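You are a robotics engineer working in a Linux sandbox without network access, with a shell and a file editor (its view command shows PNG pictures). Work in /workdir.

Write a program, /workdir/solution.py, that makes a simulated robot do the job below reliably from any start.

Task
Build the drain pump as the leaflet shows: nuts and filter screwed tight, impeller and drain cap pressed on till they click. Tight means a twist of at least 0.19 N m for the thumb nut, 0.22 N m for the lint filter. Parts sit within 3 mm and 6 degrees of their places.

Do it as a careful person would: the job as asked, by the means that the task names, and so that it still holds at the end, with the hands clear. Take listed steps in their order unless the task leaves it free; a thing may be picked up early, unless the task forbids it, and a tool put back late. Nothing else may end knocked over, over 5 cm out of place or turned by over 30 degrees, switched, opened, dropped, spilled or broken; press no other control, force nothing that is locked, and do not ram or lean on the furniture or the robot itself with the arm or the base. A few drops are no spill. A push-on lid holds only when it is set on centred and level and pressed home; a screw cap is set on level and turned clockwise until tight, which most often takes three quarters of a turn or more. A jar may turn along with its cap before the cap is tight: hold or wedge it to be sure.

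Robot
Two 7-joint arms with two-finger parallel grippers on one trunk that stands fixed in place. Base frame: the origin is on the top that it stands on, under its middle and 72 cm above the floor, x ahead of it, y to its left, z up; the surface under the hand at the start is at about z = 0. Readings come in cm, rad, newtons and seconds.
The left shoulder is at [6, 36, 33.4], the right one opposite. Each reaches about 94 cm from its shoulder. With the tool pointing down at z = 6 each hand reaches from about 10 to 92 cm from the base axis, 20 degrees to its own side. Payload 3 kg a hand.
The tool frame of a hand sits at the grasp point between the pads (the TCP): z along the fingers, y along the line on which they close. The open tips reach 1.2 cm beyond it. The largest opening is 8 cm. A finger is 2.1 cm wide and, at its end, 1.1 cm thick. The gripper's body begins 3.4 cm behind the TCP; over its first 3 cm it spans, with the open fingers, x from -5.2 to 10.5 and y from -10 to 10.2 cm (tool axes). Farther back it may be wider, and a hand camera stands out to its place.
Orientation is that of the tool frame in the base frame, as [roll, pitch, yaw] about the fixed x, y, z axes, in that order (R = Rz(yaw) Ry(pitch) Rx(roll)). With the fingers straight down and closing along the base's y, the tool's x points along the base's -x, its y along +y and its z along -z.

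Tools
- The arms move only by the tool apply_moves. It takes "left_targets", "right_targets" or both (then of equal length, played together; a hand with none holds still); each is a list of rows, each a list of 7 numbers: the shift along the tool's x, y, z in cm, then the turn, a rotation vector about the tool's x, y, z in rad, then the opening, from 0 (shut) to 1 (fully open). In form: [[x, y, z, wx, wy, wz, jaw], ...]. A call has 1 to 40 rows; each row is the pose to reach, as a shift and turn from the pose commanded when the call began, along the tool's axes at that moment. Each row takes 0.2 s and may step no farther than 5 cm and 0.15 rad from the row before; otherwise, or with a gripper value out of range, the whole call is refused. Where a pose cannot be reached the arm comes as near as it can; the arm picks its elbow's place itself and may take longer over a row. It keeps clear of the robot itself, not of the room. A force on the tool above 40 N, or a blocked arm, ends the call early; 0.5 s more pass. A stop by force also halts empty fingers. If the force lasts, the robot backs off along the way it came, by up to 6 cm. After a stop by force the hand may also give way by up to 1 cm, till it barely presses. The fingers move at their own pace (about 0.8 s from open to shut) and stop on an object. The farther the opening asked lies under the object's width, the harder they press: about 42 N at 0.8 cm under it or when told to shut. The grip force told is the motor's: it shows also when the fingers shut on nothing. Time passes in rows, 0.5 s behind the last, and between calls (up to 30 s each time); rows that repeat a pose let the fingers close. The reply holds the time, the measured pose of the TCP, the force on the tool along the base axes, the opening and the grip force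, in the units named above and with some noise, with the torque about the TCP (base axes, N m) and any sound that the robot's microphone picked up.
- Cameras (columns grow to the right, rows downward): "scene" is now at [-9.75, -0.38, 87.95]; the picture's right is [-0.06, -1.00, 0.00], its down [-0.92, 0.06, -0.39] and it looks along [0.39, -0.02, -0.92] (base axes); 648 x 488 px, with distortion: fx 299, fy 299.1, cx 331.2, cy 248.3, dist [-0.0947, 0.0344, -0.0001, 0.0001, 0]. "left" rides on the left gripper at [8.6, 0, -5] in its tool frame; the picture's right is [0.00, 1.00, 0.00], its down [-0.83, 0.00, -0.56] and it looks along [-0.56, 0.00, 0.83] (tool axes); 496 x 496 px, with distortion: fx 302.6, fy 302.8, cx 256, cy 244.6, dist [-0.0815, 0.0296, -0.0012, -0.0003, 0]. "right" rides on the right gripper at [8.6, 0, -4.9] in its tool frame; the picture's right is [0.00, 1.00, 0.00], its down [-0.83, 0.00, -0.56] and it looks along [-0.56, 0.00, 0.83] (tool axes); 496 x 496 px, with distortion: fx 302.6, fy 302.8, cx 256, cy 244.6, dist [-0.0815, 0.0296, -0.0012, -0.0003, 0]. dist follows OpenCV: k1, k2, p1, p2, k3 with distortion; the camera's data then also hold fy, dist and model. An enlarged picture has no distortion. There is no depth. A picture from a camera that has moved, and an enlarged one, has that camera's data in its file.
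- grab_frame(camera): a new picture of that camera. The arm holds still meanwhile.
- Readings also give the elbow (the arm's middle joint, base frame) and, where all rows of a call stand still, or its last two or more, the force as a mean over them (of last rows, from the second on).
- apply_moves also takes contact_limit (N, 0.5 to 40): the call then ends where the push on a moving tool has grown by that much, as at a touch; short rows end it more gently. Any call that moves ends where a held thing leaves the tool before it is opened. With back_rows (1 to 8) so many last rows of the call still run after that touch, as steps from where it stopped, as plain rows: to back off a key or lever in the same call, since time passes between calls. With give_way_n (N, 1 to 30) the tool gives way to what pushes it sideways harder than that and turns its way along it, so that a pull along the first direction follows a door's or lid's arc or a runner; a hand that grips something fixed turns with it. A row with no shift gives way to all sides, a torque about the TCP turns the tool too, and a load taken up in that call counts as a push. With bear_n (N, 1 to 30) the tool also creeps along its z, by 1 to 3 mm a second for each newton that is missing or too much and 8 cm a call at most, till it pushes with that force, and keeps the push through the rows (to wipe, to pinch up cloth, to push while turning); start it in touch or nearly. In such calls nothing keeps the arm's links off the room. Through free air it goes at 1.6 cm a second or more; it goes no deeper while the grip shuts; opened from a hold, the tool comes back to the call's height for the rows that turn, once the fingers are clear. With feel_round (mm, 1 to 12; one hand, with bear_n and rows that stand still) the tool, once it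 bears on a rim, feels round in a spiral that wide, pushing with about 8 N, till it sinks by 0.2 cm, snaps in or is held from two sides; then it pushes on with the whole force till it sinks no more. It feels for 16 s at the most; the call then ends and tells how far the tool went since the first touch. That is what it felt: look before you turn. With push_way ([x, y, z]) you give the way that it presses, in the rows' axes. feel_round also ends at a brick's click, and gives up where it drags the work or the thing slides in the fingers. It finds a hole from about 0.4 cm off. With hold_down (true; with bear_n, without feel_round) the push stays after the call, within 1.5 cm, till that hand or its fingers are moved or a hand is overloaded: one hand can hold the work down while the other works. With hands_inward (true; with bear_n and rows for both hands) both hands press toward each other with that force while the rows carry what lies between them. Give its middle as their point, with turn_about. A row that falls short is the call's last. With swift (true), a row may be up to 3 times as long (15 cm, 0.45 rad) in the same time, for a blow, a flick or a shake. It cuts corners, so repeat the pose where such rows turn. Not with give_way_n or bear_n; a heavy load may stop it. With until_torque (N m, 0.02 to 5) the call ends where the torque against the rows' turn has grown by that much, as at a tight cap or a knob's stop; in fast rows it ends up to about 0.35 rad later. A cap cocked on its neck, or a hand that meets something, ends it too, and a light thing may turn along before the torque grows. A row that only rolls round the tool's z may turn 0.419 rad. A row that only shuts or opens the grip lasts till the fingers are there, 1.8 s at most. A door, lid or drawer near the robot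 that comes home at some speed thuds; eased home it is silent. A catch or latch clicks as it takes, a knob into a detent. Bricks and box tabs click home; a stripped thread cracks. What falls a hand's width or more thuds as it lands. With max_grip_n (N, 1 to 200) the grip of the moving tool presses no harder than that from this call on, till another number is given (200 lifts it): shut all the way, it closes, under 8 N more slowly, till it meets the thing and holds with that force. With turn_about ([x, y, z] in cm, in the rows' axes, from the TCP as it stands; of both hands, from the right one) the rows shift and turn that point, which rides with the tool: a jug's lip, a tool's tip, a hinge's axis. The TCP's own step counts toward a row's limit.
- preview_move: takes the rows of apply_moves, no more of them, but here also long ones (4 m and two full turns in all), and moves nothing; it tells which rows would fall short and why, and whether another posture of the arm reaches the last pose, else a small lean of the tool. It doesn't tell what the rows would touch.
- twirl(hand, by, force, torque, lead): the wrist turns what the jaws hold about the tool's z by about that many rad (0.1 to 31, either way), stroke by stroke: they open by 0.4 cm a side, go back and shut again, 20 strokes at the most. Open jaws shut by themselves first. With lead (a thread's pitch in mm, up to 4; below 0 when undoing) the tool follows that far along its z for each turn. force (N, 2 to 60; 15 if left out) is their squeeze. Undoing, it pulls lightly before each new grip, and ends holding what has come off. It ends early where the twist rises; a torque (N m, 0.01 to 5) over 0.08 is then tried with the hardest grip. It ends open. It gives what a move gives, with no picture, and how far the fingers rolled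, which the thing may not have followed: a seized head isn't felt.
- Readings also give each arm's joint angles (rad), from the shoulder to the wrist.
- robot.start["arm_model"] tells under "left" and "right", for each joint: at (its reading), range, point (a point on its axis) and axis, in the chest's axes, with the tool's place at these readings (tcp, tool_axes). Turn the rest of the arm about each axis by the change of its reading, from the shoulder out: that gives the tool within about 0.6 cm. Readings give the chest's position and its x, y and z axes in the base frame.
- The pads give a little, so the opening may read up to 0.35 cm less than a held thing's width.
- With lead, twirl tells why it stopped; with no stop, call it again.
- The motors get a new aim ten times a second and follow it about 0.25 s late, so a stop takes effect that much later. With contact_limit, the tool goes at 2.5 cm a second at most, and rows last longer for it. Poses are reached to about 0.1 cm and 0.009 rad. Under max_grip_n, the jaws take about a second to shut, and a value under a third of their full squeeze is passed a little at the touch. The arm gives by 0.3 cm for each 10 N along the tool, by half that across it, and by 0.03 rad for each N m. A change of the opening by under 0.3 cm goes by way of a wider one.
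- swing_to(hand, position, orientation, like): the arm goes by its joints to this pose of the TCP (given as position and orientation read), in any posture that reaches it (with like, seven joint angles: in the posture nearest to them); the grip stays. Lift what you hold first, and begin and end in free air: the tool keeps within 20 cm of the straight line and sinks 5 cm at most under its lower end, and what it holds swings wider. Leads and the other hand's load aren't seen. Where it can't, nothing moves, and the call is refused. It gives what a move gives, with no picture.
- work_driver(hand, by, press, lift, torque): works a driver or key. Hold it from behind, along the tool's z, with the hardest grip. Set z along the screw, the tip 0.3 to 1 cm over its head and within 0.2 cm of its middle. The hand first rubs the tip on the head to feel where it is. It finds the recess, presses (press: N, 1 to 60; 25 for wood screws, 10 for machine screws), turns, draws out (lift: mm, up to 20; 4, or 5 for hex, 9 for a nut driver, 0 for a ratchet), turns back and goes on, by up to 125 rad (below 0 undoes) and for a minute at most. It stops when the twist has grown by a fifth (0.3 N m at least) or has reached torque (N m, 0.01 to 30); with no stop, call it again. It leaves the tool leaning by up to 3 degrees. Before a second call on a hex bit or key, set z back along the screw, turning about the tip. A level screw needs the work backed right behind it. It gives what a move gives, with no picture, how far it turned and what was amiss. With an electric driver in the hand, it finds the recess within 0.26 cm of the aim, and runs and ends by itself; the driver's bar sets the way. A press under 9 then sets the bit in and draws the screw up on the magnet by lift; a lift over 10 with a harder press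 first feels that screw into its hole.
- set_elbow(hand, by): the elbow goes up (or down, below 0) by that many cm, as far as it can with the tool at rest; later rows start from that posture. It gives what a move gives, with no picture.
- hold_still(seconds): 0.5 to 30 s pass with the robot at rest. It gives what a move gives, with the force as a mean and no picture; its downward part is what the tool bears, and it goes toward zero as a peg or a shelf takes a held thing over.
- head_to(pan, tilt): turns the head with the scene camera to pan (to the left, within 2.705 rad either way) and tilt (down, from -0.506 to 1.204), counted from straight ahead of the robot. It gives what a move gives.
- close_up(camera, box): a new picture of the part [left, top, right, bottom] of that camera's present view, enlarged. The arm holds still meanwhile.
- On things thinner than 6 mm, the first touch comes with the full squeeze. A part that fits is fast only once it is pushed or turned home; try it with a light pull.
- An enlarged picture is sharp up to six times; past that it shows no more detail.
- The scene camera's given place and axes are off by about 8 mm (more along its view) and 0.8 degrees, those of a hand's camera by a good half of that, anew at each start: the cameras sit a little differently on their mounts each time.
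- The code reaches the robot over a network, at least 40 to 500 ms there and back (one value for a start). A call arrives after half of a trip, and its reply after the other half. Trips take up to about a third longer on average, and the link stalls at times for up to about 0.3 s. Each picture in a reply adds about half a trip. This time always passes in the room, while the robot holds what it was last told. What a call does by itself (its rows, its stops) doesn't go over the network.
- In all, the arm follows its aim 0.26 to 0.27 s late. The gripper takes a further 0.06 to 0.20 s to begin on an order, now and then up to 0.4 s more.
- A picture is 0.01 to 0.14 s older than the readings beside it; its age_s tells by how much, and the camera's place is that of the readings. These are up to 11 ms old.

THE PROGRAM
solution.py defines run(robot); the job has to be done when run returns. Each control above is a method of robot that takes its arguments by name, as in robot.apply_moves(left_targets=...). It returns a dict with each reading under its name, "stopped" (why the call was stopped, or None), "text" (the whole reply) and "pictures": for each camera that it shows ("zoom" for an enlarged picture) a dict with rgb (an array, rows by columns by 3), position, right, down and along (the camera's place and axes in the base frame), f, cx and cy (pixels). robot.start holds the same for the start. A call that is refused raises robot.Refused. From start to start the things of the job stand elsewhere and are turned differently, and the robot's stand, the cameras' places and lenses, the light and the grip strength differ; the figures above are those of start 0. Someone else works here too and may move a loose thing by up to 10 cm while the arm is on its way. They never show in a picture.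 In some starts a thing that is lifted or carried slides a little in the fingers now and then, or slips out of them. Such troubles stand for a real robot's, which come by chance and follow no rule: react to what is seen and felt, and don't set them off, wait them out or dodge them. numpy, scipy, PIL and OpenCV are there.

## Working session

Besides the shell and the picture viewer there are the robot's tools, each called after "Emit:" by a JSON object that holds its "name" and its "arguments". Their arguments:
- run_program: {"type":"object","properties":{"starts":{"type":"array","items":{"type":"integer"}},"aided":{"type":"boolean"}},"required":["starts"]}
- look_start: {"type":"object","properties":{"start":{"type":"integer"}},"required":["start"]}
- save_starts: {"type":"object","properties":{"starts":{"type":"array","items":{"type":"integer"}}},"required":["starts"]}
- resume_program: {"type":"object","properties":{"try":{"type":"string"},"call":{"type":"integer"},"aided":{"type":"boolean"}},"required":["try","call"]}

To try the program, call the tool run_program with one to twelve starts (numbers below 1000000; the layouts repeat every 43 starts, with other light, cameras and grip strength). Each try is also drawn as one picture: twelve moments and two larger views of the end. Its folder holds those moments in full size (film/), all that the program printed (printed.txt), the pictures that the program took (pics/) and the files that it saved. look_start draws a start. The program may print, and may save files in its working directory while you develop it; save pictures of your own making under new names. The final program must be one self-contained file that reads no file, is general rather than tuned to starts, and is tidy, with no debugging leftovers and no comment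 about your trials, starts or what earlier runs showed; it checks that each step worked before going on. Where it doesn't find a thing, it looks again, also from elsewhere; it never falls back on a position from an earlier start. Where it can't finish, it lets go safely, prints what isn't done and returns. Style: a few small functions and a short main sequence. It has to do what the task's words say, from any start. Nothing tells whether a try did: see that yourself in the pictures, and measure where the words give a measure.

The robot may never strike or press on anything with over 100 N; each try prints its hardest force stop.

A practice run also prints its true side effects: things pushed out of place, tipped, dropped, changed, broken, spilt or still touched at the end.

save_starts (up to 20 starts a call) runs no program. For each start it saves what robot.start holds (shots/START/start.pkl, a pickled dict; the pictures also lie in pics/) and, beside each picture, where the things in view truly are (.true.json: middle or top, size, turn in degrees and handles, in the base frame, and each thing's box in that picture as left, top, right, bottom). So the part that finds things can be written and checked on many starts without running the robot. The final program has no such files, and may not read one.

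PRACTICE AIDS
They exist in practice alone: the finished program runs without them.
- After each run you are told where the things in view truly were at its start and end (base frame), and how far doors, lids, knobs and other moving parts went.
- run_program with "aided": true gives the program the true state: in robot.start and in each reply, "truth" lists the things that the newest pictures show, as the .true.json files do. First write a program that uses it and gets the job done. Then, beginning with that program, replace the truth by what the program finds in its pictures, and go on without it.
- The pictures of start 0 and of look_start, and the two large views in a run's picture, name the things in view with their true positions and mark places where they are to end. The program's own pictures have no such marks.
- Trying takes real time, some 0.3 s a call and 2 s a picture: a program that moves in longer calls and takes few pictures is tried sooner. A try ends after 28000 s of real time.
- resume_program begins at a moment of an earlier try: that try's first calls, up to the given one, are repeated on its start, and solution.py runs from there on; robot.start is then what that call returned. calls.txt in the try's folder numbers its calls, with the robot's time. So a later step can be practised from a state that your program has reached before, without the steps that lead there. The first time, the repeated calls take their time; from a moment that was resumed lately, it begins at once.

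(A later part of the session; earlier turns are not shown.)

```bash
cd /workdir; cat src/e_sight.py src/h_find.py
```

```text
# ---------------------------------------------------------------- seeing

class Camera:
    """A camera, with the error of its mount as far as that is known."""

    def __init__(self, robot, name, arm=None):
        self.robot, self.name, self.arm, self.error = robot, name, arm, np.eye(4)
        self.lens = robot.start["pictures"][name]
        self.mount = inv(arm.tool) @ picture_pose(self.lens) if arm else picture_pose(self.lens)

    def aim(self, pan):
        """Turns the head down at the table."""
        self.robot.head_to(pan=pan, tilt=1.166)
        self.mount = picture_pose(self.robot.grab_frame(camera=self.name)["pictures"][self.name])

    def look(self, point, radius):
        """An enlarged picture of what lies within the radius of a point."""
        lens, size = self.lens, np.array(self.lens["rgb"].shape[1::-1])
        local = carry(inv(self.arm.tool @ self.mount if self.arm else self.mount), np.array([point]))[0]
        ray = local[:2] / local[2]
        middle = ray * (1 + lens["dist"][0] * min(ray @ ray, 1)) * lens["f"] + (lens["cx"], lens["cy"])
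        half = size / 2 * np.clip(2 * radius * lens["f"] / local[2] / size.min(), 1 / 6, 1)
        middle = np.clip(middle, half, size - half)
        reply = self.robot.close_up(camera=self.name, box=np.r_[middle - half, middle + half].astype(int).tolist())
        return View(reply["pictures"]["zoom"], self)


def picture_pose(picture):
    return pose(picture["position"], rotvec(np.column_stack([picture[key] for key in ("right", "down", "along")])))


class View:
    """A picture, the place it was taken from, and the fingers that show in it."""

    def __init__(self, picture, camera):
        self.camera, self.told = camera, picture_pose(picture)
        self.f, self.middle = picture["f"], np.array([picture["cx"], picture["cy"]])
        self.rgb = cv2.GaussianBlur(picture["rgb"].astype(np.float32), (0, 0), 1.)
        self.tone = 16 * np.sqrt(self.rgb + 4)
        self.size = np.array(self.rgb.shape[1::-1])
        self.screens = moved(fingers(camera.arm.gap), camera.arm.tool) if camera.arm else []

    @property
    def place(self):
        return self.told @ self.camera.error

    def pixels(self, points):
        local = carry(inv(self.place), points)
        return local[..., :2] / local[..., 2:] * self.f + self.middle

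    def shows(self, points):
        pixels = self.pixels(points)
        return ((pixels > 3) & (pixels < self.size - 4)).all(-1)

    def colours(self, points):
        pixels = self.pixels(points)
        return np.log(lookup(self.rgb, pixels[..., 1], pixels[..., 0]) + 4)

    def ground(self, pixels, height):
        """Where the rays through some pixels meet a level plane."""
        rays = np.insert((pixels - self.middle) / self.f, 2, 1, axis=-1) @ self.place[:3, :3].T
        return self.place[:3, 3] + rays * (height - self.place[2, 3]) / rays[..., 2:]

    def outline(self, shape, place, others=()):
        """The edges of a shape that show: their points in its frame, their pixels and their normals."""
        eye = self.place[:3, 3]
        edges = np.vstack([body.edges(carry(inv(place), eye[None])[0]) for body in shape])
        points, pixels = carry(place, edges[:, 0]), self.pixels(carry(place, edges[:, 0]))
        shown = self.shows(points)
        for body in shape:
            shown[shown] = ~body.hides(edges[shown, 0], carry(inv(place), eye[None])[0])
        for body in [*others, *self.screens]:
            shown[shown] = ~body.hides(points[shown], eye)
        along = unit(self.pixels(carry(place, edges[:, 0] + .01 * edges[:, 1])) - pixels)
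        return edges[shown, 0], pixels[shown], along[shown, ::-1] * (1, -1)

    def steps(self, pixels, normals, reach):
        """How far along each normal the nearest good edge lies, and how strong it is."""
        ticks = np.arange(-np.ceil(reach) - 1, np.ceil(reach) + 1.1, .5)
        spots = pixels[:, None] + normals[:, None] * ticks[:, None]
        profile = sum(cv2.remap(self.tone, (spots + side * normals[:, None, ::-1] * (1, -1)).astype(np.float32), None,
                                cv2.INTER_LINEAR, borderMode=cv2.BORDER_REPLICATE) for side in (-2, 0, 2)) / 3
        slope = norm(profile[:, 2:] - profile[:, :-2])
        left, here, right = slope[:, :-2], slope[:, 1:-1], slope[:, 2:]
        merit = ((here > left) & (here >= right)) * np.minimum(here, 12) * np.exp(-(ticks[2:-2] / reach) ** 2)
        best = np.arange(len(pixels)), merit.argmax(1)
        offset = ticks[2:-2][best[1]] + (left - right)[best] / np.minimum(4 * (left + right - 2 * here)[best], -1e-6)
        return np.clip(offset, -reach - 1, reach + 1), np.where(merit[best] > 0, here[best], 0)

    def grain(self, scale, low, high):
        """The edge direction in a window, as its doubled angle, at a scale of so many cells a pixel."""
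        frame = np.array([[scale, 0, -low[0] * scale], [0, scale, -low[1] * scale]])
        window = cv2.warpAffine(cv2.GaussianBlur(self.tone, (0, 0), .4 / scale), frame,
                                tuple(((high - low) * scale).astype(int)), borderMode=cv2.BORDER_REPLICATE)
        slope = cv2.Sobel(window, -1, 1, 0, scale=.25) + 1j * cv2.Sobel(window, -1, 0, 1, scale=.25)
        doubled = (slope ** 2).sum(2) / ((abs(slope) ** 2).sum(2) + 30)
        return cv2.GaussianBlur(np.dstack([doubled.real, doubled.imag]).astype(np.float32), (0, 0), .8)


def match(view, shape, places, reach, others=()):
    """Slides the shape in each of some places over the picture; gives the places where it fits best first."""
    middle = skin(shape).mean(0)
    radius = norm(skin(shape) - middle).max()
    centres = carry(np.array(places), middle[None])[:, 0]
    per_cm = view.f / carry(inv(view.place), centres)[:, 2].mean()
    scale, spots = min(1, (9 + 20 / radius) / per_cm), view.pixels(centres)
    half, slide = int(1.3 * radius * per_cm * scale), int(reach * per_cm * scale) + 1
    low = spots.min(0) - (half + slide + 1) / scale
    grain = view.grain(scale, low, spots.max(0) + (half + slide + 3) / scale)
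    found = []
    for place, centre, spot in zip(places, centres, spots):
        _, pixels, normals = view.outline(shape, place, others)
        cell = np.round((spot - low) * scale).astype(int)
        cells = np.clip(np.round((pixels - low) * scale).astype(int) - cell + half, 0, 2 * half)
        pattern = np.zeros((2 * half + 1, 2 * half + 1, 2), np.float32)
        pattern[cells[:, 1], cells[:, 0]] = np.c_[normals[:, 0] ** 2 - normals[:, 1] ** 2, 2 * normals.prod(1)]
        x, y = cell - half - slide
        window = grain[y:y + 2 * (half + slide) + 1, x:x + 2 * (half + slide) + 1]
        _, score, _, best = cv2.minMaxLoc(cv2.matchTemplate(window, pattern, cv2.TM_CCORR))
        moved = view.ground(spot + (np.array(best) - slide) / scale, centre[2]) - centre
        found.append((score / (norm(pattern).sum() + 20), pose(moved) @ place))
    return [place for _, place in sorted(found, key=lambda entry: -entry[0])]


def refine(views, shape, place, play, others=(), reach=.25, camera=None, axes=np.eye(4)):
    """Fits the shape's edges to the pictures; gives its place and the share of its edges that were seen.

    play: how far it may be off along and about the axes.  With a camera, its mount is fitted too.
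    """
    play = np.r_[play, [.5, .5, .8, .012, .012, .012] if camera else []] + 1e-9
    start, error, middle = place, camera and camera.error, carry(place, skin(shape).mean(0)[None])[0]
    frame = pose(middle, rotvec(axes))

    def apply(change):
        if camera:
            camera.error = error @ pose(change[6:9], change[9:])
        return frame @ pose(change[:3], change[3:6]) @ inv(frame) @ start

    def misses(change, seen):
        trial = apply(change)
        return np.concatenate([((view.pixels(carry(trial, points)) - pixels) * normals).sum(1) / span
                               for view, points, pixels, normals, span in seen])

    change = np.zeros(len(play))
    for within in reach * np.array([1, .7, .5, .35, .25, .2]):
        place, seen, strength = apply(change), [], []
        for view in views:
            points, pixels, normals = view.outline(shape, place, others)
            span = max(1.5, within * view.f / norm(view.place[:3, 3] - middle))
            if len(points) > 12:
                offsets, strong = view.steps(pixels, normals, span)
                seen.append((view, points, pixels + normals * offsets[:, None], normals, span))
                strength.append(np.clip((strong - 1) / 4, 0, 1))
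        if not seen:
            return start, 0.
        miss, strength = misses(change, seen), np.concatenate(strength)
        slope = np.array([misses(change + 1e-4 * step, seen) - miss for step in np.eye(len(play))]).T * 1e4
        step = 0 * change
        for _ in range(6):
            weight = strength / (1 + (4 * (miss + slope @ step)) ** 2)
            normal = slope.T @ (slope * weight[:, None]) + np.diag(play ** -2)
            step = -np.linalg.solve(normal, slope.T @ (weight * miss) + change / play ** 2)
        change = change + step
    return apply(change), (strength / (1 + (2 * (miss + slope @ step)) ** 4)).sum() / (len(miss) + 5)


def calibrate(views, motor):
    """Finds the motor, and the error of the camera's mount, from pictures of it taken from several sides."""
    camera, others = views[0].camera, moved(COILS, motor)
    rough = [match(view, MOTOR, [motor @ spin(yaw) for yaw in range(-6, 7, 2)], 3, others)[0] for view in views]
    marks = np.array([[0, 0, 7], [0, ROD, 15], [0, -ROD, 15], [7, 8, 1], [7, -8, 1], [-5, 8, 1], [-5, -8, 1]])
    aims = [view.pixels(carry(refine([view], MOTOR, place, [1, 1, 1, .02, .02, .03], moved(COILS, place), reach=.5)[0], marks))
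            for view, place in zip(views, rough)]

    def misses(x):
        camera.error = pose(x[3:6], x[6:])
        place = shift(*x[:2]) @ motor @ spin(x[2])
        return np.concatenate([(view.pixels(carry(place, marks)) - aim).ravel() for view, aim in zip(views, aims)] + [
            x[3:] / [.2, .2, .3, .005, .005, .005]])

    best = optimize.least_squares(misses, np.zeros(9), loss="soft_l1").x
    misses(best)
    motor = shift(*best[:2]) @ motor @ spin(best[2])
    return refine(views, MOTOR, motor, [.3, .3, .05, .002, .002, .02], moved(COILS, motor), .3, camera)



# ---------------------------------------------------------------- finding things

def find_motor(views, guesses, reach, shape=MOTOR, camera=None):
    """The motor's place near one of some guesses, and how well it fits."""
    motor = match(views[0], shape, guesses, reach)[0]
    motor = match(views[0], shape, [motor @ spin(yaw) for yaw in range(-9, 10, 3)], 1.5, moved(COILS, motor))[0]
    return refine(views, shape, motor, [1, 1, 0, 0, 0, .05], moved(COILS, motor), .8, camera)


def likeness(cell, view, colour):
    """How like a colour each pixel is, once the light on the table is allowed for."""
    table = view.ground(np.mgrid[0:1:30j, 0:1:30j].reshape(2, -1).T * view.size, 0)
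    table = table[table[:, 0] <= max(48, np.percentile(table[:, 0], 20))]
    light = np.median(view.colours(table) - np.log(np.where(cell.on_board(table)[:, None] > 0, BLUE, WOOD) + 4), 0)
    red, green, blue = (np.log(view.rgb + 4) - light - np.log(np.add(colour, 4))).transpose(2, 0, 1)
    return np.exp(-((red + green + blue) / 2.4) ** 2 - ((red - green) / .12) ** 2 - ((blue - green) / .2) ** 2)


def find_leaflet(cell, view):
    """The leaflet's place: where a strip of paper as wide as it stands on the table."""
    spots, paper = np.mgrid[48:70, -35:36, 0:1].reshape(3, -1).T, likeness(cell, view, PAPER)
    strips = spots[:, None] + np.outer(np.linspace(-20.5, 20.5, 30), (0, 1, 0))
    shares = np.array([(lookup(paper, *view.pixels(strips + (x, 0, z)).T[::-1]) * view.shows(strips + (x, 0, z)).T).mean(0)
                       for x, z in ((-9.3, .8), (-8.8, 2.2), (-8.2, 4), (-11.2, 0), (-12.2, 0))])
    return refine([view], LEAFLET, pose(spots[((1, 1, 1, -1, -1) @ shares).argmax()]), [2, 2, 0, 0, 0, .1], reach=2)[0]


def survey(cell):
    """Finds the motor, the board and the leaflet with the scene camera, and gives its pictures of the table."""
    for pan in 0, .3, -.3:
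        cell.scene.aim(pan)
        views = [cell.scene.look((33, y, 0), 22) for y in (0, 33, -33)]
        guesses = [shift(x, y, 1) for x in (22, 30, 38) for y in range(-24, 25, 8)]
        cell.motor, score = find_motor(views, guesses, 5, camera=cell.scene)
        print('   survey %.2f' % score)  # dev
        if score > .5:
            board = match(views[0], BOARD + RAILS + CUP, [cell.motor], 10)[0]
            cell.board = refine(views, BOARD + RAILS + CUP, board, [1, 1, 0, 0, 0, .05], reach=1)[0]
            cell.leaflet = find_leaflet(cell, cell.scene.look((58, 0, 0), 38))
            return views
    raise Trouble("the motor is not to be seen")


def look_from(cell, arm, point, distance, radius, yaw=None, pitches=(0, 20, -15, 40)):
    """A hand camera's picture of a point, with the camera's side toward yaw if it can be."""
    turns = np.array([(around, pitch) for pitch in pitches for around in range(0, 360, 15)])
    tools = [pose(point) @ hand_down(*turn) @ shift(z=-distance) for turn in turns]
    costs = abs(turns[:, 1] - pitches[0]) / 20 + (0 if yaw is None else abs((turns[:, 0] - yaw + 180) % 360 - 180) / 15)
    cell.travel(arm, tools, costs)
    return cell.cameras[arm].look(point, radius)


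def calibrate_hand(cell, arm):
    for distance in 20, 24:
        views = [look_from(cell, arm, cell.motor[:3, 3] + 7 * UP, distance, 11, yaw, (pitch, 10))
                 for yaw, pitch in ((90, 0), (180, 25), (270, 0))]
        motor, score = calibrate(views, cell.motor)
        print('   calib', arm.side, '%.2f' % score, motor[:3, 3], '%.2f' % heading(motor[:3, 0]))  # dev
        if score > .45:
            cell.motor = motor
            return
        cell.cameras[arm].error = np.eye(4)
        refind_motor(cell, arm)
    raise Trouble(f"the {arm.side} camera does not make out the motor")


def refind_motor(cell, arm):
    """Looks for the motor afresh, for it stands loose and may have been pushed or turned."""
    for yaw, enough in (90, .5), (270, .47), (180, .43), (0, .38):
        view = look_from(cell, arm, cell.motor[:3, 3] + 7 * UP, 26, 19, yaw)
        for reach, turns in (1, [0]), (11, range(-40, 41, 8)):
            motor, score = find_motor([view], [cell.motor @ spin(turn) for turn in turns], reach, cell.pump())
            print('   refind %.2f' % score, motor[:3, 3], '%.2f' % heading(motor[:3, 0]))  # dev
            if score > enough:
                cell.motor = motor
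                return
    raise Trouble("the motor is not to be seen")


def surroundings(cell, part, spot, reach):
    """The bodies within reach of a spot that may hide some of a part."""
    near = [other for other in cell.loose(part) if norm(other.centre() - spot) < reach + other.radius]
    pump = moved(cell.pump(part) + COILS, cell.motor) if norm(spot - cell.motor[:3, 3]) < reach + 15 else []
    return moved(BOARD, cell.board) + pump + [body for other in near for body in moved(other.shape, other.place)]


def promise(cell, part, view, spots):
    """How likely it is that what shows at some spots is a part that lies about, and not something known."""
    eye, pixels = view.place[:3, 3], view.pixels(spots)
    free = (spots[:, 0] > 2) & (spots[:, 0] < cell.leaflet[0, 3] + 4) & (norm(abs(spots[:, :2]) - (6, 36)) > 9)
    free &= ~LEAFLET[0].moved(cell.leaflet).hides(view.ground(pixels, 0), eye)
    for body in surroundings(cell, part, UP, 99) + view.screens:
        free[free] = ~body.hides(spots[free], eye)
    for other in cell.loose(part):
        free &= norm(view.ground(pixels, other.centre()[2]) - other.centre()) > other.girth[2] / 2 + .3
    doubtful = MOTOR[1].moved(cell.motor).hides(view.ground(pixels, 1), eye)
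    for arm in cell.arms:
        if arm is not view.camera.arm:
            doubtful |= (norm(np.cross(arm.links() - eye, unit(spots - eye)[:, None])) < 7.5).any(1)
    return free * np.where(doubtful, .25, 1)


def sightings(cell, part, views):
    """The spots in some views that stand out by a part's colour, each with its view, the plainest first."""
    found, kept = [], []
    for view in views:
        like = likeness(cell, view, part.colour)
        size = .25 * part.girth[2] * view.f / norm(view.place[:3, 3] - view.ground(view.middle, 0))
        blobs = cv2.GaussianBlur(like, (0, 0), size) - cv2.GaussianBlur(like, (0, 0), 2.5 * size)
        peaks = (blobs == ndimage.maximum_filter(blobs, int(5 * size))) & (blobs > .03)
        pixels = np.argwhere(peaks)[:, ::-1]
        spots = view.ground(pixels, 1 + np.mean(part.girth[:2]))
        room = (np.minimum(pixels, view.size - pixels).min(1) / size - 1).clip(0, 4) / 4
        found += zip(blobs[peaks] * room * promise(cell, part, view, spots), spots, [view] * len(spots))
    for strength, spot, view in sorted(found, key=lambda entry: -entry[0]):
        if strength > .01 and all(norm(spot - other) > 1.5 for other, _ in kept):
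            kept.append((spot, view))
    return kept


def resting(part, spot, floor, tilt):
    """The places in which a part may lie over a spot."""
    places = []
    for azimuth in range(0, 360, 20) if tilt % 180 else [0]:
        for turn in range(0, part.period, 45 if tilt % 180 else 15):
            place = spin(azimuth) @ tip(tilt) @ spin(turn)
            place = shift(*(spot - part.centre(place))[:2]) @ place
            places.append(shift(z=floor - carry(place, part.skin)[:, 2].min()) @ place)
    return places


def polish(cell, part, views, place):
    """Fits a part to some views from nearly the right place; one that stands level is put on its floor."""
    others, turn = surroundings(cell, part, part.centre(place), 6), .2 * (part.period > 1)
    place, score = refine(views, part.shape, place, [.5, .5, .3, .15, .15, turn], others, .3)
    if angle(place[:3, 2], UP) > 90 and part.two_sided:
        place = place @ pose(2 * part.middle) @ tip(180)
    if angle(place[:3, 2], UP) < 7:
        foot = carry(place, part.skin[part.skin[:, 2] < .02]) * (1, 1, 0)
        height = part.middle[2] - np.percentile(cell.ground().above(foot, 0), 10)
        if part.centre(place)[2] > height + 3:
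            return place, score
        level = pose(views[0].ground(views[0].pixels(part.centre(place)[None])[0], height) - part.middle)
        level, level_score = refine(views, part.shape, level @ spin(heading(place[:3, 0])), [.5, .5, .01, 0, 0, turn], others, .3)
        if level_score > score - .08 or angle(place[:3, 2], UP) < 4:
            return level, level_score
    return place, score


def locate(cell, part, views, spot, reach, tilts):
    """How a part lies within reach of a spot, with one of some tilts, and how well that fits the views."""
    others, fits = surroundings(cell, part, spot, reach + 4), []
    floors = np.unique(np.round(-cell.ground().above(column(*spot[:2], reach, 0), 0), 1))
    for tilt in tilts:
        for floor in np.unique(floors[[0, -1] if tilt % 180 == 0 else [len(floors) // 2]]):
            for place in match(views[0], part.shape, resting(part, spot, floor, tilt), reach, others)[:2]:
                if tilt % 180 or part.period > 1:
                    centre, rolls = pose(part.centre(place)), (-15, 0, 15) if tilt % 180 and part.period > 1 else (0,)
                    turned = [centre @ spin(turn) @ inv(centre) @ place @ spin(roll) for turn in range(-9, 10, 3) for roll in rolls]
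                    place = match(views[0], part.shape, turned, .5, others)[0]
                place, _ = refine(views[:1], part.shape, place, [.5, .5, .05, .15, .15, .2 * (part.period > 1)], others, .3)
                fits.append(polish(cell, part, views, place))
    return max(fits, key=lambda fit: fit[1])


def make_out(cell, part, views, spot, reach):
    """Like locate, but for any way of lying."""
    fits = [polish(cell, part, views, part.place)]
    for tilts in (0,) if part.two_sided else (0, 180), (20, *part.lies):
        fits.append(locate(cell, part, views, spot, reach, tilts))
        place, score = max(fits, key=lambda fit: fit[1])
        if score > part.plain and not 5 < angle(place[:3, 2], UP) < 175:
            break
    return place, score


def candidates(cell, part, views, tilts, count):
    """The places at which a part may show in some views, each with its merit, the best first."""
    fits = []
    for spot, view in sightings(cell, part, views)[:count]:
        place, score = locate(cell, part, [view], spot, 1 + part.girth[2] / 3, tilts)
        score *= promise(cell, part, view, part.centre(place)[None])[0] > 0
        fits.append((place, score - .04 * len(fits)))
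        if score > part.plain:
            break
    return sorted(fits, key=lambda fit: -fit[1])


def note_parts(cell, views):
    """Notes where the parts lie: first those that stand upright, then the others.  The rotor, much like a nut, is last."""
    for upright, enough in (True, .56), (False, .42):
        for part in sorted(cell.parts, key=lambda part: part.shape is ROTOR):
            fits = part.lost and candidates(cell, part, views, (0,) if upright else (20, 180, *part.lies), 4)
            if fits and fits[0][1] > enough:
                part.place, part.lost = fits[0][0], False
                print('   noted', part.name, '%.2f' % fits[0][1], part.centre(), round(part.tilt))  # dev


def lookouts(cell, spot):
    """Sets of pictures: from the head around a spot, then of the whole table, then from the hands, piece by piece."""
    cell.park()
    yield [cell.scene.look(spot, 14)]
    yield [cell.scene.look((x, y, 0), 15) for x in (22, 44) for y in range(-48, 49, 24)]
    pieces = np.array([spot * [1, 1, 0], *product((17, 33, 49), range(-54, 55, 18), [0])])
    hidden = (abs(pieces[:, 1]) > 50) & (pieces[:, 0] < 40)
    for piece in pieces[np.argsort(np.minimum(norm(pieces - spot), np.where(hidden, 15, 999)), kind="stable")]:
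        try:
            yield [look_from(cell, cell.nearer_arm(piece), piece, 27, 15, heading(piece - cell.motor[:3, 3]))]
        except Trouble as trouble:
            print("Cannot look there:", trouble)


def prepare(cell):
    """Gets to know the workplace and the errors of the cameras."""
    cell.clear_the_view()
    views, seen = survey(cell), cell.motor
    for arm in sorted(cell.arms, key=lambda arm: arm is cell.nearer_arm(seen[:3, 3])):
        calibrate_hand(cell, arm)
    error = cell.motor @ inv(seen)
    cell.scene.error = inv(views[0].told) @ error @ views[0].place
    cell.board, cell.leaflet = error @ cell.board, error @ cell.leaflet
    note_parts(cell, views)
```

```bash
cd /workdir; cat src/i_handle.py src/j_fit.py
```

```text
# ---------------------------------------------------------------- picking up

@dataclass
class Grip:
    arm: Arm
    tool: np.ndarray
    width: float
    final: bool               # whether the part can go in as it is held


@contextmanager
def trying(grip):
    """A grip that ends in trouble is the last choice from then on."""
    try:
        yield
    except Trouble:
        grip.arm.shunned.append(grip.tool)
        raise


def seatings(base, part, in_hand, height):
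    """The tool poses that hold a part at a height over its seat, turned so that the hand has room."""
    seat, tool = base @ shift(z=height) @ part.seat, inv(in_hand)
    turns = [0] if part.period == 360 else np.array(part.yaws) - heading(tool[:3, 0])
    return np.array([seat @ spin(turn) @ tool for turn in turns])


def final_grips(cell, part, arm, place):
    """The tool poses on an upright part from which the arm can go on to put it in, and what is bad about each."""
    room, load = cell.room(arm, part, pump=False), skin(fingers(part.width))
    holds = [spin(turn) @ part.hold for turn in range(0, 360, np.clip(part.period, 10, 180))]
    usable = [np.isfinite(postures(arm, room, seatings(cell.motor, part, inv(hold), cell.hover(part)), load)[1]).any()
              for hold in holds[:2 if part.period == 360 else 1]]
    return [(shift(z=rise) @ place @ hold, 10 * rise) for hold, use in zip(holds, usable * len(holds)) if use
            for rise in ((0, .14) if part.shape in RINGS else (0,))]


def cross_grips(part, room):
    """The tool poses that close level across a part however it lies, and what is bad about each."""
    low, high, width = part.girth
    band, lean = carry(part.place, np.linspace(low, high, 20)[:, None] * UP), heading(part.place[:3, 2])
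    offsets = np.array([shift(-across, 0, -depth) for across in np.linspace(-.6, .6, 7)
                        for depth in np.linspace(0, 1 + (high - low) / 2, 16)])
    pads, body = skin(fingers(width + 1.2)), carry(part.place, part.skin[::3])
    for yaw, pitch in product(range(0, 360, 15) if part.tilt < 6 else (lean, lean + 180), np.linspace(*PITCHES, 9)):
        tools = pose(band.mean(0)) @ hand_down(yaw, pitch) @ offsets
        x, _, z = carry(inv(tools), band).T
        touch = ((abs(x) < .8) & (abs(z - .3) < .78)).mean(0) * (high - low)
        x, y, z = carry(inv(tools), body).T
        fitting = (touch > .2) & (z.min(0) > -3.2) & ((abs(y) * (abs(x) < 1.1) * (z < 1.2)).max(0) < width / 2 + .15)
        righted = pitch + part.tilt * np.cos(np.radians(yaw - lean))
        left = abs(righted - np.clip(righted, *PITCHES))
        costs = left / 4 + (abs(pitch) + abs(righted)) / 80 + abs(offsets[:, 0, 3]) + 4 * (min(high - low, .9) - touch).clip(0)
        for margin in .25, .5:
            fitting[fitting] = room.above(carry(tools[fitting], pads), margin).min(1) > .04
            if fitting.any():
                yield tools[fitting][costs[fitting].argmin()], costs[fitting].min()


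def plan_grip(cell, part):
    """The handiest grip on a part: one in which it can go in, or else one for setting it up elsewhere."""
    plans = []
    for final in (True, False) if part.tilt < 1 else (False,):
        if any(cost < 8 for cost, _ in plans):
            break
        width = part.width if final else part.girth[2]
        crossing = [] if final else list(cross_grips(part, cell.room(cell.arms[0], part)))
        for arm in cell.arms:
            choice = final_grips(cell, part, arm, part.place) if final else crossing
            if choice:
                tools, costs = map(np.array, zip(*choice))
                joints, tightness = postures(arm, cell.room(arm, part), tools, skin(fingers(width + 1.2)))
                costs = costs + tightness + .15 * norm(joints - arm.joints) + 2 * (arm is not cell.arm)
                if np.isfinite(costs).any():
                    plans.append((costs.min() + 5 * (not final), Grip(arm, tools[costs.argmin()], width, final)))
    return min(plans, key=lambda plan: plan[0])[1] if plans else None


def examine(cell, part):
    """Finds from near by how a part lies, and gives the pictures; none if it is not where it was."""
    grip, spot, views = plan_grip(cell, part), part.centre(), []
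    arm = grip.arm if grip else cell.nearer_arm(spot)
    yaw = heading(grip.tool[:3, 0] if grip else spot - cell.motor[:3, 3])
    for turn, enough in (0, part.plain), (70, part.plain - .15):
        views.insert(0, look_from(cell, arm, spot, 15, part.radius + 3.5, yaw + turn))
        place, score = make_out(cell, part, views, spot, 3)
        print('   far %.2f' % score, part.centre(place), round(angle(place[:3, 2], UP)))  # dev
        if score > enough:
            part.place = place
            return views
    part.lost = True


def search(cell, part):
    """Looks everywhere for a part, and gives near pictures of it."""
    refuted = []
    for views in lookouts(cell, cell.motor[:3, 3] + (10, 0, 0) if part.place is None else part.centre()):
        for tilts in (0,), (20, 180, *part.lies):
            for place, score in candidates(cell, part, views, tilts, 4)[:2]:
                print('   candidate %.2f' % score, part.centre(place), round(angle(place[:3, 2], UP)))  # dev
                if score > .42 and sum(norm(part.centre(place) - spot) < 2 for spot in refuted) < 1 + (score > .6):
                    refuted.append(part.centre(place))
                    part.place, part.lost = place, False
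                    if near := examine(cell, part):
                        return near
    raise Missing(f"the {part.name} is nowhere to be seen")


def make_room(cell, part):
    """Sets aside a neighbour that keeps the hand from a part, and gives the grip that this allows."""
    for other in sorted(cell.loose(part), key=lambda other: norm(other.centre() - part.centre()))[:4]:
        other.lost = True
        helps, other.lost = plan_grip(cell, part), False
        if helps and plan_grip(cell, other):
            take(cell, other, approach(cell, other))
            set_up(cell, other, away_from=part)
            if grip := plan_grip(cell, part):
                return grip
    raise Trouble(f"there is no room for the fingers at the {part.name}")


def approach(cell, part):
    """Looks at a part from nearer and nearer; ends with the open fingers over it, and gives the grip."""
    views = not part.lost and examine(cell, part) or search(cell, part)
    for _ in range(3):
        grip = plan_grip(cell, part) or make_room(cell, part)
        grip.arm.opening, seen = grip.width + 1.2, part.place
        rise = carry(part.place, part.skin)[:, 2].max() + 3 - grip.tool[2, 3]
        with trying(grip):
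            cell.travel(grip.arm, [grip.tool], room=cell.room(grip.arm, part), over=rise)
        views.insert(0, cell.cameras[grip.arm].look(part.centre(), part.radius + 1.5))
        part.place, score = polish(cell, part, views, seen)
        others = surroundings(cell, part, part.centre(), 6)
        print('   near %.2f %.2f' % (score, refine(views[:1], part.shape, part.place, [.05] * 3 + [0] * 3, others)[1]), part.centre(), round(part.tilt), grip.arm.side, 'final' if grip.final else 'cross', round(heading(grip.tool[:3, 0])))  # dev
        if refine(views[:1], part.shape, part.place, [.05] * 3 + [0] * 3, others)[1] < .4:
            break
        if angle(seen[:3, 2], part.place[:3, 2]) < 5 and norm(part.centre(seen) - part.centre()) < .3:
            turn = part.place @ inv(seen) if part.period > 1 and part.tilt < 1 else pose(part.centre() - part.centre(seen))
            return Grip(grip.arm, turn @ grip.tool, grip.width, grip.final)
    raise Trouble(f"the {part.name} is not where it was just seen")


def take(cell, part, grip):
    arm = grip.arm
    with trying(grip):
        cell.move(shift(z=.8) @ grip.tool, contact_limit=8)
        cell.move(grip.tool, hold=1, contact_limit=8)
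        settle(cell, grip.tool, .08)
        arm.go(arm.tool, opening=0)
        print('   gap', arm.gap, grip.width)  # dev
        if abs(arm.gap + .1 - grip.width) > .4:
            let_go(cell, widen=max(1, grip.width + 1 - arm.gap))
            raise Trouble(f"the fingers did not close on the {part.name}")
    cell.held, cell.in_hand = part, inv(arm.tool) @ part.place
    cell.in_hand[1, 3] -= carry(cell.in_hand, part.middle[None])[0, 1]
    cell.move(shift(z=3) @ arm.tool, step=1.5)


def let_go(cell, rise=4., widen=1.):
    arm, cell.held = cell.arm, None
    arm.ease()
    arm.go(arm.tool, opening=arm.gap + widen)
    cell.move(shift(z=rise) @ arm.tool, hold=1)


def free_spots(cell, part, away_from):
    """Level spots with room around them, the best first."""
    room, spots = cell.room(cell.arm, part), np.mgrid[16:52:2, -44:45:2, 0:1].reshape(3, -1).T.astype(float)
    local = carry(inv(cell.board), spots)
    edge = np.maximum(abs(local[:, 0] - 2) - 12.5, abs(local[:, 1]) - 31)
    spots[:, 2] = (edge < 0) * cell.board[2, 3]
    free = sum(room.above(spots, margin) > -low for margin, low in ((4, .2), (6, 1.2), (6, 3.5), (9, 3.5), (12, 3.5)))
    costs = .05 * norm(spots - part.centre()) + .05 * norm(spots - cell.motor[:3, 3]) - free
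    costs += .2 * (34 - norm(abs(spots[:, :2]) - (6, 36))).clip(0)
    if away_from:
        costs += (15 + part.radius - norm(spots - away_from.centre())).clip(0)
    fitting = (abs(edge) > part.radius + 1) & (room.above(spots, round(part.radius + 2.5)) > -.2)
    return spots[fitting][np.argsort(costs[fitting])]


def set_up(cell, part, away_from=None):
    """Puts the held part down on a free spot, as upright as the hand can turn it."""
    arm, axis = cell.arm, cell.in_hand[:3, 2]
    pitch = np.clip(np.degrees(np.arctan2(axis[0], -axis[2])), *PITCHES)
    room, load = cell.room(arm), cell.load(arm.gap + 1)
    for spot in free_spots(cell, part, away_from)[:60:3]:
        tools = [hand_down(yaw, pitch) for yaw in range(0, 360, 15)]
        tools = np.array([pose(spot - [*part.centre(tool @ cell.in_hand)[:2], carry(tool, load)[:, 2].min() - .1]) @ tool
                          for tool in tools])
        tightness = postures(arm, room, tools, load)[1]
        if tightness.min() < 2 and any(np.isfinite(postures(other, cell.room(other), np.array([tool for tool, _ in grips]), load[:0])[1]).any()
                                       for other in cell.arms if (grips := final_grips(cell, part, other, pose(spot)))):
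            tool = tools[cell.travel(arm, tools, room=room, over=2.5)]
            arm.go(shift(z=-.1) @ tool, step=.5, hold=1, contact_limit=3)
            part.place = arm.tool @ cell.in_hand
            print('   set up', part.centre(), round(part.tilt), '%.2f' % (arm.tool - tool)[2, 3])  # dev
            return let_go(cell)
    raise Trouble(f"there is no free spot for the {part.name}")


def pick_up(cell, part):
    """Takes a part in the grip in which it goes in, setting it up on a free spot first where that is needed."""
    for _ in range(6):
        grip = approach(cell, part)
        take(cell, part, grip)
        if grip.final:
            return
        set_up(cell, part)
    raise Trouble(f"the {part.name} does not stand up")


def settle(cell, tool, within=.045):
    """Takes out what friction has left of a move."""
    arm = cell.arm
    for _ in range(5):
        error = inv(arm.tool) @ tool
        if norm(error[:3, 3]) < within and norm(rotvec(error)) < .012:
            break
        cell.move(arm.tool @ pose(.6 * error[:3, 3], .6 * rotvec(error)), hold=1)


# ---------------------------------------------------------------- putting in

def sight_held(cell):
    """Measures how the part sits between the fingers, for it may have slid."""
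    part, tool, before = cell.held, cell.arm.tool, cell.in_hand
    view = cell.cameras[cell.arm].look(part.centre(tool @ before), part.radius + 1.2)
    play, others = [.3, .1, .3, .04, .15, .1 * (part.period > 1)], moved(cell.pump(), cell.motor)
    place, score = refine([view], part.shape, tool @ before, play, others, axes=tool)
    if score < part.plain + .05:
        slides = [shift(x, 0, z) @ tip(pitch) for x, z, pitch in product((0, -.5, .5), (0, .5, -.4), (0, -12, 12))]
        other, better = max((refine([view], part.shape, tool @ slide @ before, play, others, axes=tool) for slide in slides),
                            key=lambda fit: fit[1])
        print('   held? %.2f %.2f' % (score, better))  # dev
        if better > score + .08:
            place, score = other, better
    cell.in_hand, planned = inv(tool) @ place, inv(part.hold)
    slid = part.centre(cell.in_hand) - part.centre(before)
    print('   held %.2f' % score, slid, np.degrees(rotvec(cell.in_hand @ inv(before))))  # dev
    if score < .35 or angle(cell.in_hand[:3, 2], planned[:3, 2]) > 6 or norm((cell.in_hand - planned)[:3, 3]) > .55:
        raise Trouble(f"the {part.name} has slid between the fingers")
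    if part.shape in RINGS:
        cell.in_hand = pose(slid) @ before
    if norm(slid) < .2:
        cell.in_hand = pose(-slid * [.5, 0, .5]) @ cell.in_hand


def sight_pump(cell, views, part):
    """Measures where the pump is, and gives the motor's place as the part's guide would have it."""
    base, score = refine(views, cell.pump(), cell.motor, [.3, .3, .01, 0, 0, .003], moved(COILS, cell.motor))
    print('   motor %.2f' % score, base[:3, 3] - cell.motor[:3, 3], '%.2f' % heading(base[:3, 0]), end=' ')  # dev
    for guide in cell.parts:
        if guide.shape is part.onto:
            others = moved(cell.pump(without=guide), base)
            place, seen = refine(views, guide.shape, base @ guide.seat, [.15, .15, .01, 0, 0, .003 * (guide.period > 1)], others)
            print('guide %.2f' % seen, (inv(base) @ place)[:3, 3], end='')  # dev
            base, score = place @ inv(guide.seat), max(score, seen)
    print()  # dev
    if score < .25:
        raise Trouble("the pump is not where it was")
    return base


def line_up(cell, part):
    """Brings the held part to just over where it goes in.  Gives the tool's pose for the part on its seat."""
    way = cell.travel(cell.arm, seatings(cell.motor, part, cell.in_hand, cell.hover(part)))
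    camera, views, base = cell.cameras[cell.arm], [], cell.motor
    for height, radius in (part.mouth + 1.5, 9), (part.mouth + .3, 5):
        sight_held(cell)
        views.append(camera.look((base @ part.seat)[:3, 3] + min(part.mouth, 2) * UP, radius))
        views[-1].screens += moved(part.shape, cell.arm.tool @ cell.in_hand)
        base = sight_pump(cell, views, part)
        tool = seatings(base, part, cell.in_hand, height)[way]
        cell.move(tool, step=2, hold=1, contact_limit=8)
    settle(cell, tool)
    return shift(z=-height) @ tool


def put_in(cell, part):
    """Lowers the held part into its place, and feels for the way where it catches."""
    arm = cell.arm
    for _ in range(3):
        seat, arm.clicked = line_up(cell, part), False
        for _ in range(2):
            goal = shift(*(arm.tool - seat)[:2, 3], part.drop - .05) @ seat
            cell.check(arm.go(goal, step=.25, hold=1, contact_limit=4), touch=True)
            print('   down %.2f' % (arm.tool - seat)[2, 3], rel(cell, arm.tool @ cell.in_hand))  # dev
            if (arm.tool - seat)[2, 3] > part.drop + .15 and part.shape is not RED_RING:
                cell.check(r := arm.bear(5, feel_round=3), touch=True)
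                print('   felt %.2f' % (arm.tool - seat)[2, 3], rel(cell, arm.tool @ cell.in_hand), why(r))  # dev
            *aside, height = (arm.tool - seat)[:3, 3]
            if height < part.drop + .15 and norm(aside) < (.2 if part.shape is RED_RING else .6):
                part.place, part.mounted, cell.held = arm.tool @ cell.in_hand, True, None
                return
            if height > part.mouth - .25 or norm(aside) > .2:
                break
        arm.shunned.append(arm.tool)
        cell.move(shift(z=part.mouth + 2 - height) @ arm.tool, step=.5)
    raise Trouble(f"the {part.name} does not go in")


def height_on_pump(cell, part):
    """How far over its seat a part is seen to be.  Measures the motor too."""
    arm, views, point = cell.arm, [], part.centre(cell.motor @ part.seat)
    for turn, enough in (0, part.plain - .05), (180, part.plain - .2):
        if turn or norm((arm.tool[:3, 3] - point)[:2]) > 2:
            look_from(cell, arm, point, 14, 9, heading(arm.tool[:3, 0]) + turn)
        views += [cell.cameras[arm].look(point, radius) for radius in (11, part.radius + 2)]
        motor, score = refine(views[::2], cell.pump(part), cell.motor, [.3, .3, .01, 0, 0, .02],
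                              moved(COILS + moved(part.shape, part.seat), cell.motor), .35)
        print('   motor %.2f' % score, motor[:3, 3] - cell.motor[:3, 3], '%.2f' % heading(motor[:3, 0]), end=' ')  # dev
        if score > .4:
            cell.motor = motor
        else:
            refind_motor(cell, arm)
        seat, others = cell.motor @ part.seat, moved(cell.pump(part) + COILS, cell.motor)
        guesses = [seat @ shift(z=height) @ spin(around)
                   for height in np.arange(0, part.mouth + .5, .4) for around in range(0, part.period % 360 or 1, 10)]
        guesses = guesses[:1] + match(views[-1], part.shape, guesses, .2, others)[:4] + match(views[-1], part.shape, guesses, 1.5, others)[:4]
        fits = [refine(views[1::2], part.shape, guess, [.1, .1, .2, .05, .05, .3 * (part.period > 1)], others) for guess in guesses]
        part.place, score = max(fits, key=lambda fit: fit[1] - .05 * norm((fit[0] - seat)[:3, 3]))
        print('sits %.2f' % score, rel(cell, part.place))  # dev
        if score > enough and (turn or norm((part.place - seat)[:3, 3]) < .3):
            part.lost = False
            return (part.place - seat)[2, 3]
    part.mounted, part.lost = False, True
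    raise Trouble(f"the {part.name} is not on the pump")


# ---------------------------------------------------------------- making fast

def press_home(cell):
    """Presses harder and harder, till the part under or between the fingers has clicked."""
    arm = cell.arm
    for force in 6, 12, 20, 28:
        r = arm.bear(force, 5)
        print('   press', force, '%.2f' % arm.tool[2, 3], r[arm.side + '_force'], r.get('heard'), why(r))  # dev
        if arm.clicked:
            break
    return arm.clicked


def tighten_nut(cell):
    """Runs the nut between the fingers down its rod till it is tight."""
    arm = cell.arm
    for _ in range(6):
        reply = arm.read(cell.robot.twirl(hand=arm.side, by=12, force=15, torque=NUT_TWIST, lead=1))
        print('   twirl %.2f' % arm.tool[2, 3], reply.get('fingers rolled'), reply.get('strokes'), arm.gap, reply.get('heard'), why(reply))  # dev
        if reply["stopped"]:
            break
    return "rose to the torque" in (reply["stopped"] or "")


def tighten_filter(cell):
    """Screws in the filter between the fingers by its tab, stroke by stroke, till it is tight."""
    arm = cell.arm
    arm.go(arm.tool, opening=0)
    for _ in range(12):
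        if arm.roll_left() < .3:
            arm.ease()
            arm.go(arm.tool, opening=5.3)
            arm.roll(-3.14, .4)
            arm.go(arm.tool, opening=0)
            print('   gap', arm.gap)  # dev
        r = reply = arm.roll(min(3, arm.roll_left()), .14, bear_n=5, until_torque=.1)
        print('   roll %.2f q7 %.2f' % (arm.tool[2, 3], arm.joints[6]), r[arm.side + '_force'], r[arm.side + '_moment'], r.get('heard'), why(r))  # dev
        for _ in range(12 if reply["stopped"] else 0):
            r = arm.roll(.06, .03)
            print('   nudge %.2f q7 %.2f' % (arm.tool[2, 3], arm.joints[6]), r[arm.side + '_force'], r[arm.side + '_moment'], r.get('heard'), why(r))  # dev
            if abs(r[arm.side + "_moment"][2]) > FILTER_TWIST:
                return True
            if arm.roll_left() < 0:
                break
    return False


def fasten(cell, part):
    """Screws or presses home a part that the fingers are at, if it needs that, and lets go.  Tells if it is fast."""
    if part.shape is NUT:
        fast = tighten_nut(cell)
    elif part.shape is FILTER:
        fast = tighten_filter(cell)
    elif part.shape is CAP or cell.arm.gap < .3:
        fast = press_home(cell)
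    else:
        fast = part.shape is not IMPELLER or cell.arm.clicked
    let_go(cell, 6, max(1, 3 - cell.arm.gap))
    return fast


def reach_for(cell, part):
    """Brings the open fingers round a part on the pump that is screwed, the shut ones onto any other."""
    arm, upright = cell.arm, pose(part.place[:3, 3]) @ spin(heading(part.place[:3, 0]))
    if part.shape in (NUT, FILTER):
        arm.opening = part.width + 1
        tools = [upright @ spin(turn) @ part.hold for turn in range(0, 360, max(part.period, 15))]
    else:
        arm.opening, pitch = 0, 30 * (part.shape is CAP)
        tools = [pose(part.place[:3, 3]) @ pinch(2 * part.middle[2], heading(cell.motor[:3, 0]) + yaw, pitch, -pitch / 45)
                 for yaw in part.yaws]
    tool = tools[cell.travel(arm, shift(z=6) @ np.array(tools))]
    cell.move(shift(z=1.6) @ tool, hold=1, contact_limit=8)
    settle(cell, shift(z=1.6) @ tool)
    arm.go(tool, step=.25, hold=1, contact_limit=4)
```

```bash
cd /workdir; cat src/k_main.py exp/dev.py; cat exp/lg.py exp/stops.py exp/sub.py fk.sh exp/skip.py; ls exp; ls runs | tail -20
```

```text
# ---------------------------------------------------------------- the job

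def recover(cell):
    """After trouble: gets the hand clear and empty, and makes sure of the motor."""
    arm = cell.arm or cell.arms[0]
    arm.ease()
    if not cell.held:
        arm.go(arm.tool, opening=arm.gap + .8)
    arm.go(shift(z=5) @ arm.tool, step=1.5)
    if cell.held:
        set_up(cell, cell.held)
    refind_motor(cell, arm)


def install(cell, part):
    """Takes a part from where it lies to its place, again and again if need be, till it is fast and seen to sit there."""
    fast = False
    for attempt in range(8):
        try:
            if attempt:
                recover(cell)
            if not part.mounted:
                pick_up(cell, part)
                checkpoint(cell, part.name + ' held')  # dev
                put_in(cell, part)
                checkpoint(cell, part.name + ' in')  # dev
                fast = fasten(cell, part)
            height = height_on_pump(cell, part)
            if part.shape in (SEAL, IMPELLER, NUT, FILTER, CAP) and (height > .3 or not fast and part.shape is not SEAL):
                reach_for(cell, part)
                fast = fasten(cell, part)
                height = height_on_pump(cell, part)
            print('   RESULT', part.name, fast, '%.2f' % height)  # dev
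            if height > (.55 if part.shape in (RED_RING, HOUSING) else .3):
                part.mounted = part.shape in (NUT, FILTER) and height < part.drop
                raise Trouble(f"the {part.name} sits too high")
            if fast or part.shape not in (NUT, FILTER):
                return
        except Trouble as trouble:
            print("Trying again:", trouble)
    raise Missing(f"the {part.name} cannot be fitted")


def run(robot):
    cell = Cell(robot)
    try:
        prepare(cell)
        for part in cell.parts:
            if part.name not in SKIP:  # dev
                install(cell, part)
                if part.name == "right nut":
                    reach_for(cell, cell.parts[6])
                    fasten(cell, cell.parts[6])
    except (Trouble, Missing) as trouble:
        print("Not done:", trouble)
    cell.park()


# ---- dev only: logs every call and reply, checkpoints, resume
import pickle as _pk, time as _tm, traceback as _tb, base64 as _b64, zlib as _zl, builtins as _bi
class _Log:
    def __init__(s,robot):
        s._r=robot; s.clock=0; s.start=robot.start; s.Refused=robot.Refused; s.n=0; s.reading=robot.start
        if _RESUME:
            s.start=dict(_RESUME['start']); s.start['pictures']={k:dict(v,rgb=np.zeros((488,648,3) if k=='scene' else (496,496,3),np.uint8)) for k,v in s.start['pictures'].items()}; s.n=_RESUME['n']; s.reading=_RESUME['reading']
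        s.log=[('start',{},s._strip(s.start))]
    def _strip(s,r):
        r=dict(r)
        if 'pictures' in r: r['pictures']={k:{a:b for a,b in v.items() if a!='rgb'} for k,v in r['pictures'].items()}
        return r
    def __getattr__(s,n):
        def call(**kw):
            if s.clock>LIMIT: raise TimeoutError
            try: r=getattr(s._r,n)(**kw)
            except s.Refused as e: s.n+=1; s.log.append((n,kw,{'refused':str(e)})); raise
            s.n+=1; s.log.append((n,kw,s._strip(r))); s.last=r
            if 'clock' in r: s.clock=r['clock']; s.reading=s._strip(r)
            return r
        return call
    def note(s,*a): s.log.append(('note',a,{}))
_RESUME=_pk.loads(_zl.decompress(_b64.b64decode(_STATE))) if '_STATE' in globals() else None
def _state(cell):
    return dict(n=cell.robot.n,reading=cell.robot.reading,motor=cell.motor,board=cell.board,leaflet=cell.leaflet,arm=cell.arm and cell.arm.side,
        parts=[(p.place,p.mounted,p.lost) for p in cell.parts],errors=[c.error for c in[*cell.cameras.values(),cell.scene]],mounts=[c.mount for c in[*cell.cameras.values(),cell.scene]],openings=[a.opening for a in cell.arms],
        held=cell.held and cell.parts.index(cell.held),in_hand=cell.in_hand)
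def _restore(cell,S):
    cell.motor,cell.board,cell.leaflet,cell.in_hand=S['motor'],S['board'],S['leaflet'],S['in_hand']; cell.held=None if S['held'] is None else cell.parts[S['held']]
    for p,(a,b,c) in zip(cell.parts,S['parts']): p.place,p.mounted,p.lost=a,b,c
    for c,e,m in zip([*cell.cameras.values(),cell.scene],S['errors'],S['mounts']): c.error,c.mount=e,m
    for a,o in zip(cell.arms,S['openings']):
        a.opening=o; a.read(S['reading'])
        if a.side==S['arm']: cell.arm=a
def checkpoint(cell,name): cell.robot.note('state',name,_state(cell)); print('#',cell.robot.n,name,'t',cell.robot.clock)
def rel(cell,P):
    Q=inv(cell.motor)@P; return '%s t%.1f'%(Q[:3,3],angle(Q[:3,2],UP))
def why(r): return (r['stopped'] or '')[:200].split('): ')[-1].split('; the comm')[0][:60]
SKIP=globals().get('SKIP',()); GO_ON=globals().get('GO_ON',True); LIMIT=globals().get('LIMIT',1700)
_out=[]
def print(*a,end='\n'):
    _out.append((str(_LG[0].n) if _LG and (not _out or _out[-1].endswith('\n')) else '')+' '+' '.join(map(str,a))+end)
    if a and str(a[0])[0] not in ' #sg' or str(a[:1])[2:7]=='start': _bi.print(_LG[0].n if _LG else '',*a,end=end)
_LG=[]
_prepare,_install,_run=prepare,install,run
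def prepare(cell):
    if _RESUME: _restore(cell,_RESUME)
    else: _prepare(cell)
def install(cell,part):
    if not part.mounted:
        checkpoint(cell,part.name)
        try: _install(cell,part)
        except Missing as e:
            if not GO_ON: raise
            print('FAILED',e); cell.held=None
def run(robot):
    np.set_printoptions(precision=2,suppress=True,linewidth=170)
    lg=_Log(robot); t=_tm.time(); _LG.append(lg)
    try: _run(lg)
    except Exception: print(_tb.format_exc()[-500:])
    _pk.dump(lg.log,open('log.pkl','wb')); print('calls',lg.n,'clock',lg.clock,'real',round(_tm.time()-t),'cpu',round(_tm.process_time())); open('out.txt','w').write(''.join(_out))
"""python3 exp/lg.py RUN from to : compact log"""
import sys,pickle,glob,numpy as np
d=glob.glob(f'/workdir/runs/{sys.argv[1]}*')[0]; L=pickle.load(open(d+'/log.pkl','rb'))
a,b=int(sys.argv[2]),int(sys.argv[3]); n=0
for e in L:
    if e[0]=='note' and e[1][0]=='state': n=e[1][2]['n']; break
    n-=0
k=None
for name,kw,r in L[1:]:
    if name=='note':
        if kw[0]=='state': k=kw[2]['n']; 
        if k is not None and a<=k<=b: print('--',kw[0],kw[1] if kw[0]=='state' else '')
        continue
    k=(k or 0)+1
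    if not a<=k<=b: continue
    s=kw.get('hand') or ('left' if 'left_targets' in kw else 'right' if 'right_targets' in kw else None)
    o={x:y for x,y in kw.items() if x not in('left_targets','right_targets','hand','position','orientation','like','box')}
    if 'refused' in r: print(k,name,'REFUSED',r['refused'][:150]); continue
    if s: print(k,name[:5],s[0],len(kw.get(s+'_targets',[])),r['clock'],r[s+'_position'],np.round(np.degrees(r[s+'_orientation'])).astype(int).tolist(),'F',r[s+'_force'],'g',r[s+'_finger_gap'],('q',np.round(r[s+'_joint angles'],2).tolist()) if len(sys.argv)>4 else '',o or '',(r['stopped'] or '')[-90:])
    else: print(k,name,o)
import pickle,sys,re
for d in sys.argv[1:]:
    L=[e for e in pickle.load(open(d+'/log.pkl','rb')) if e[0] not in('note',)]
    for i,(n,kw,r) in enumerate(L):
        t=r.get('stopped') or ''
        k=[a for a in r if 'reach' in a or 'short' in a or a=='refused']
        if 'limit' in t or 'block' in t or k or (r.get('heard') and r['heard']!='snap'): print(d[-7:],i,n,t[:90],[(a[:30],str(r[a])[:170]) for a in k],r.get('heard') or '')
def sub(f,*pairs):
    s=open('/workdir/src/'+f).read()
    for a,b in pairs:
        assert s.count(a)==1,(f,a,s.count(a))
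        s=s.replace(a,b)
    open('/workdir/src/'+f,'w').write(s)
#!/bin/sh
# fk.sh "layouts A" "layouts B"
cd /workdir; ./mk.sh exp/nolim.py; export OMP_NUM_THREADS=1
python3 exp/fk2.py $1 > /tmp/f1.txt 2>&1 &
python3 exp/fk2.py $2 > /tmp/f2.txt 2>&1; wait
cat /tmp/f1.txt /tmp/f2.txt | sed 's/^[0-9]* //' | uniq -c | cut -c1-200 | head -${3:-60}
"""python3 exp/skip.py A:1,2 B:3,4 -> exp/sk.py"""
import sys,pickle
ALL=['rotor','bearing','shaft seal','impeller','red seal','housing','left nut','right nut','green seal','filter','drain cap']
SETS={'A':ALL[:6],'B':['red seal','housing','green seal','filter','drain cap'],'C':['red seal','housing','left nut','right nut']}
D={}
for a in sys.argv[1:]:
    k,ns=a.split(':')
    for n in ns.split(','): D[round(pickle.load(open(f'/workdir/shots/{n}/start.pkl','rb'))['left_position'][1],1),round(pickle.load(open(f'/workdir/shots/{n}/start.pkl','rb'))['right_position'][0],1)]=[x for x in ALL if x not in SETS[k]]
open('/workdir/exp/sk.py','w').write(f'''
_D={D!r}; _r0=run
def run(robot):
    global SKIP
    SKIP=_D[min(_D,key=lambda k:abs(k[0]-robot.start['left_position'][1])+abs(k[1]-robot.start['right_position'][0]))]; _r0(robot)
''')
print(list(D))
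cal_008.pkl
cal_013.pkl
cal_016.pkl
capscan.py
d1.py
dbg_grip.py
dbg_route.py
depth.py
depth2.py
dev.py
ds.py
e1.py
e10.py
e11.py
e12.py
e13.py
e14.py
e2.py
e3.py
e4.py
e5.py
e6.py
e7.py
e8.py
e9.py
fake.py
fitdim.py
fk1.py
fk2.py
last_sol.py
lean.py
lg.py
lib0.py
m_calib.py
m_hous.py
m_hous2.py
m_motor.py
m_motor2.py
m_side.py
meas.py
meet.py
mkset.py
mont.py
nolim.py
p1.py
p2.py
p3.py
p4.py
p_hous.pkl
p_motor.pkl
res.py
s1.py
s2.py
s3.py
s4.py
s5.py
s6.py
s7.py
s8.py
s9.py
scene_err.pkl
sk.py
skip.py
state.py
stops.py
sub.py
sv.py
sweep.py
t1.py
t10.py
t11.py
t2.py
t3.py
t4.py
t5.py
t6.py
t7.py
t8.py
t9.py
truthy.py
v1.py
v2.py
v3.py
v4.py
v5.py
v6.py
028_start60
028_start89
028_start94
028_start98
029_start1
029_start11
029_start14
029_start16
029_start2
029_start5
029_start6
029_start7
030_start43
030_start44
030_start46
030_start47
030_start52
030_start53
030_start57
030_start62
```

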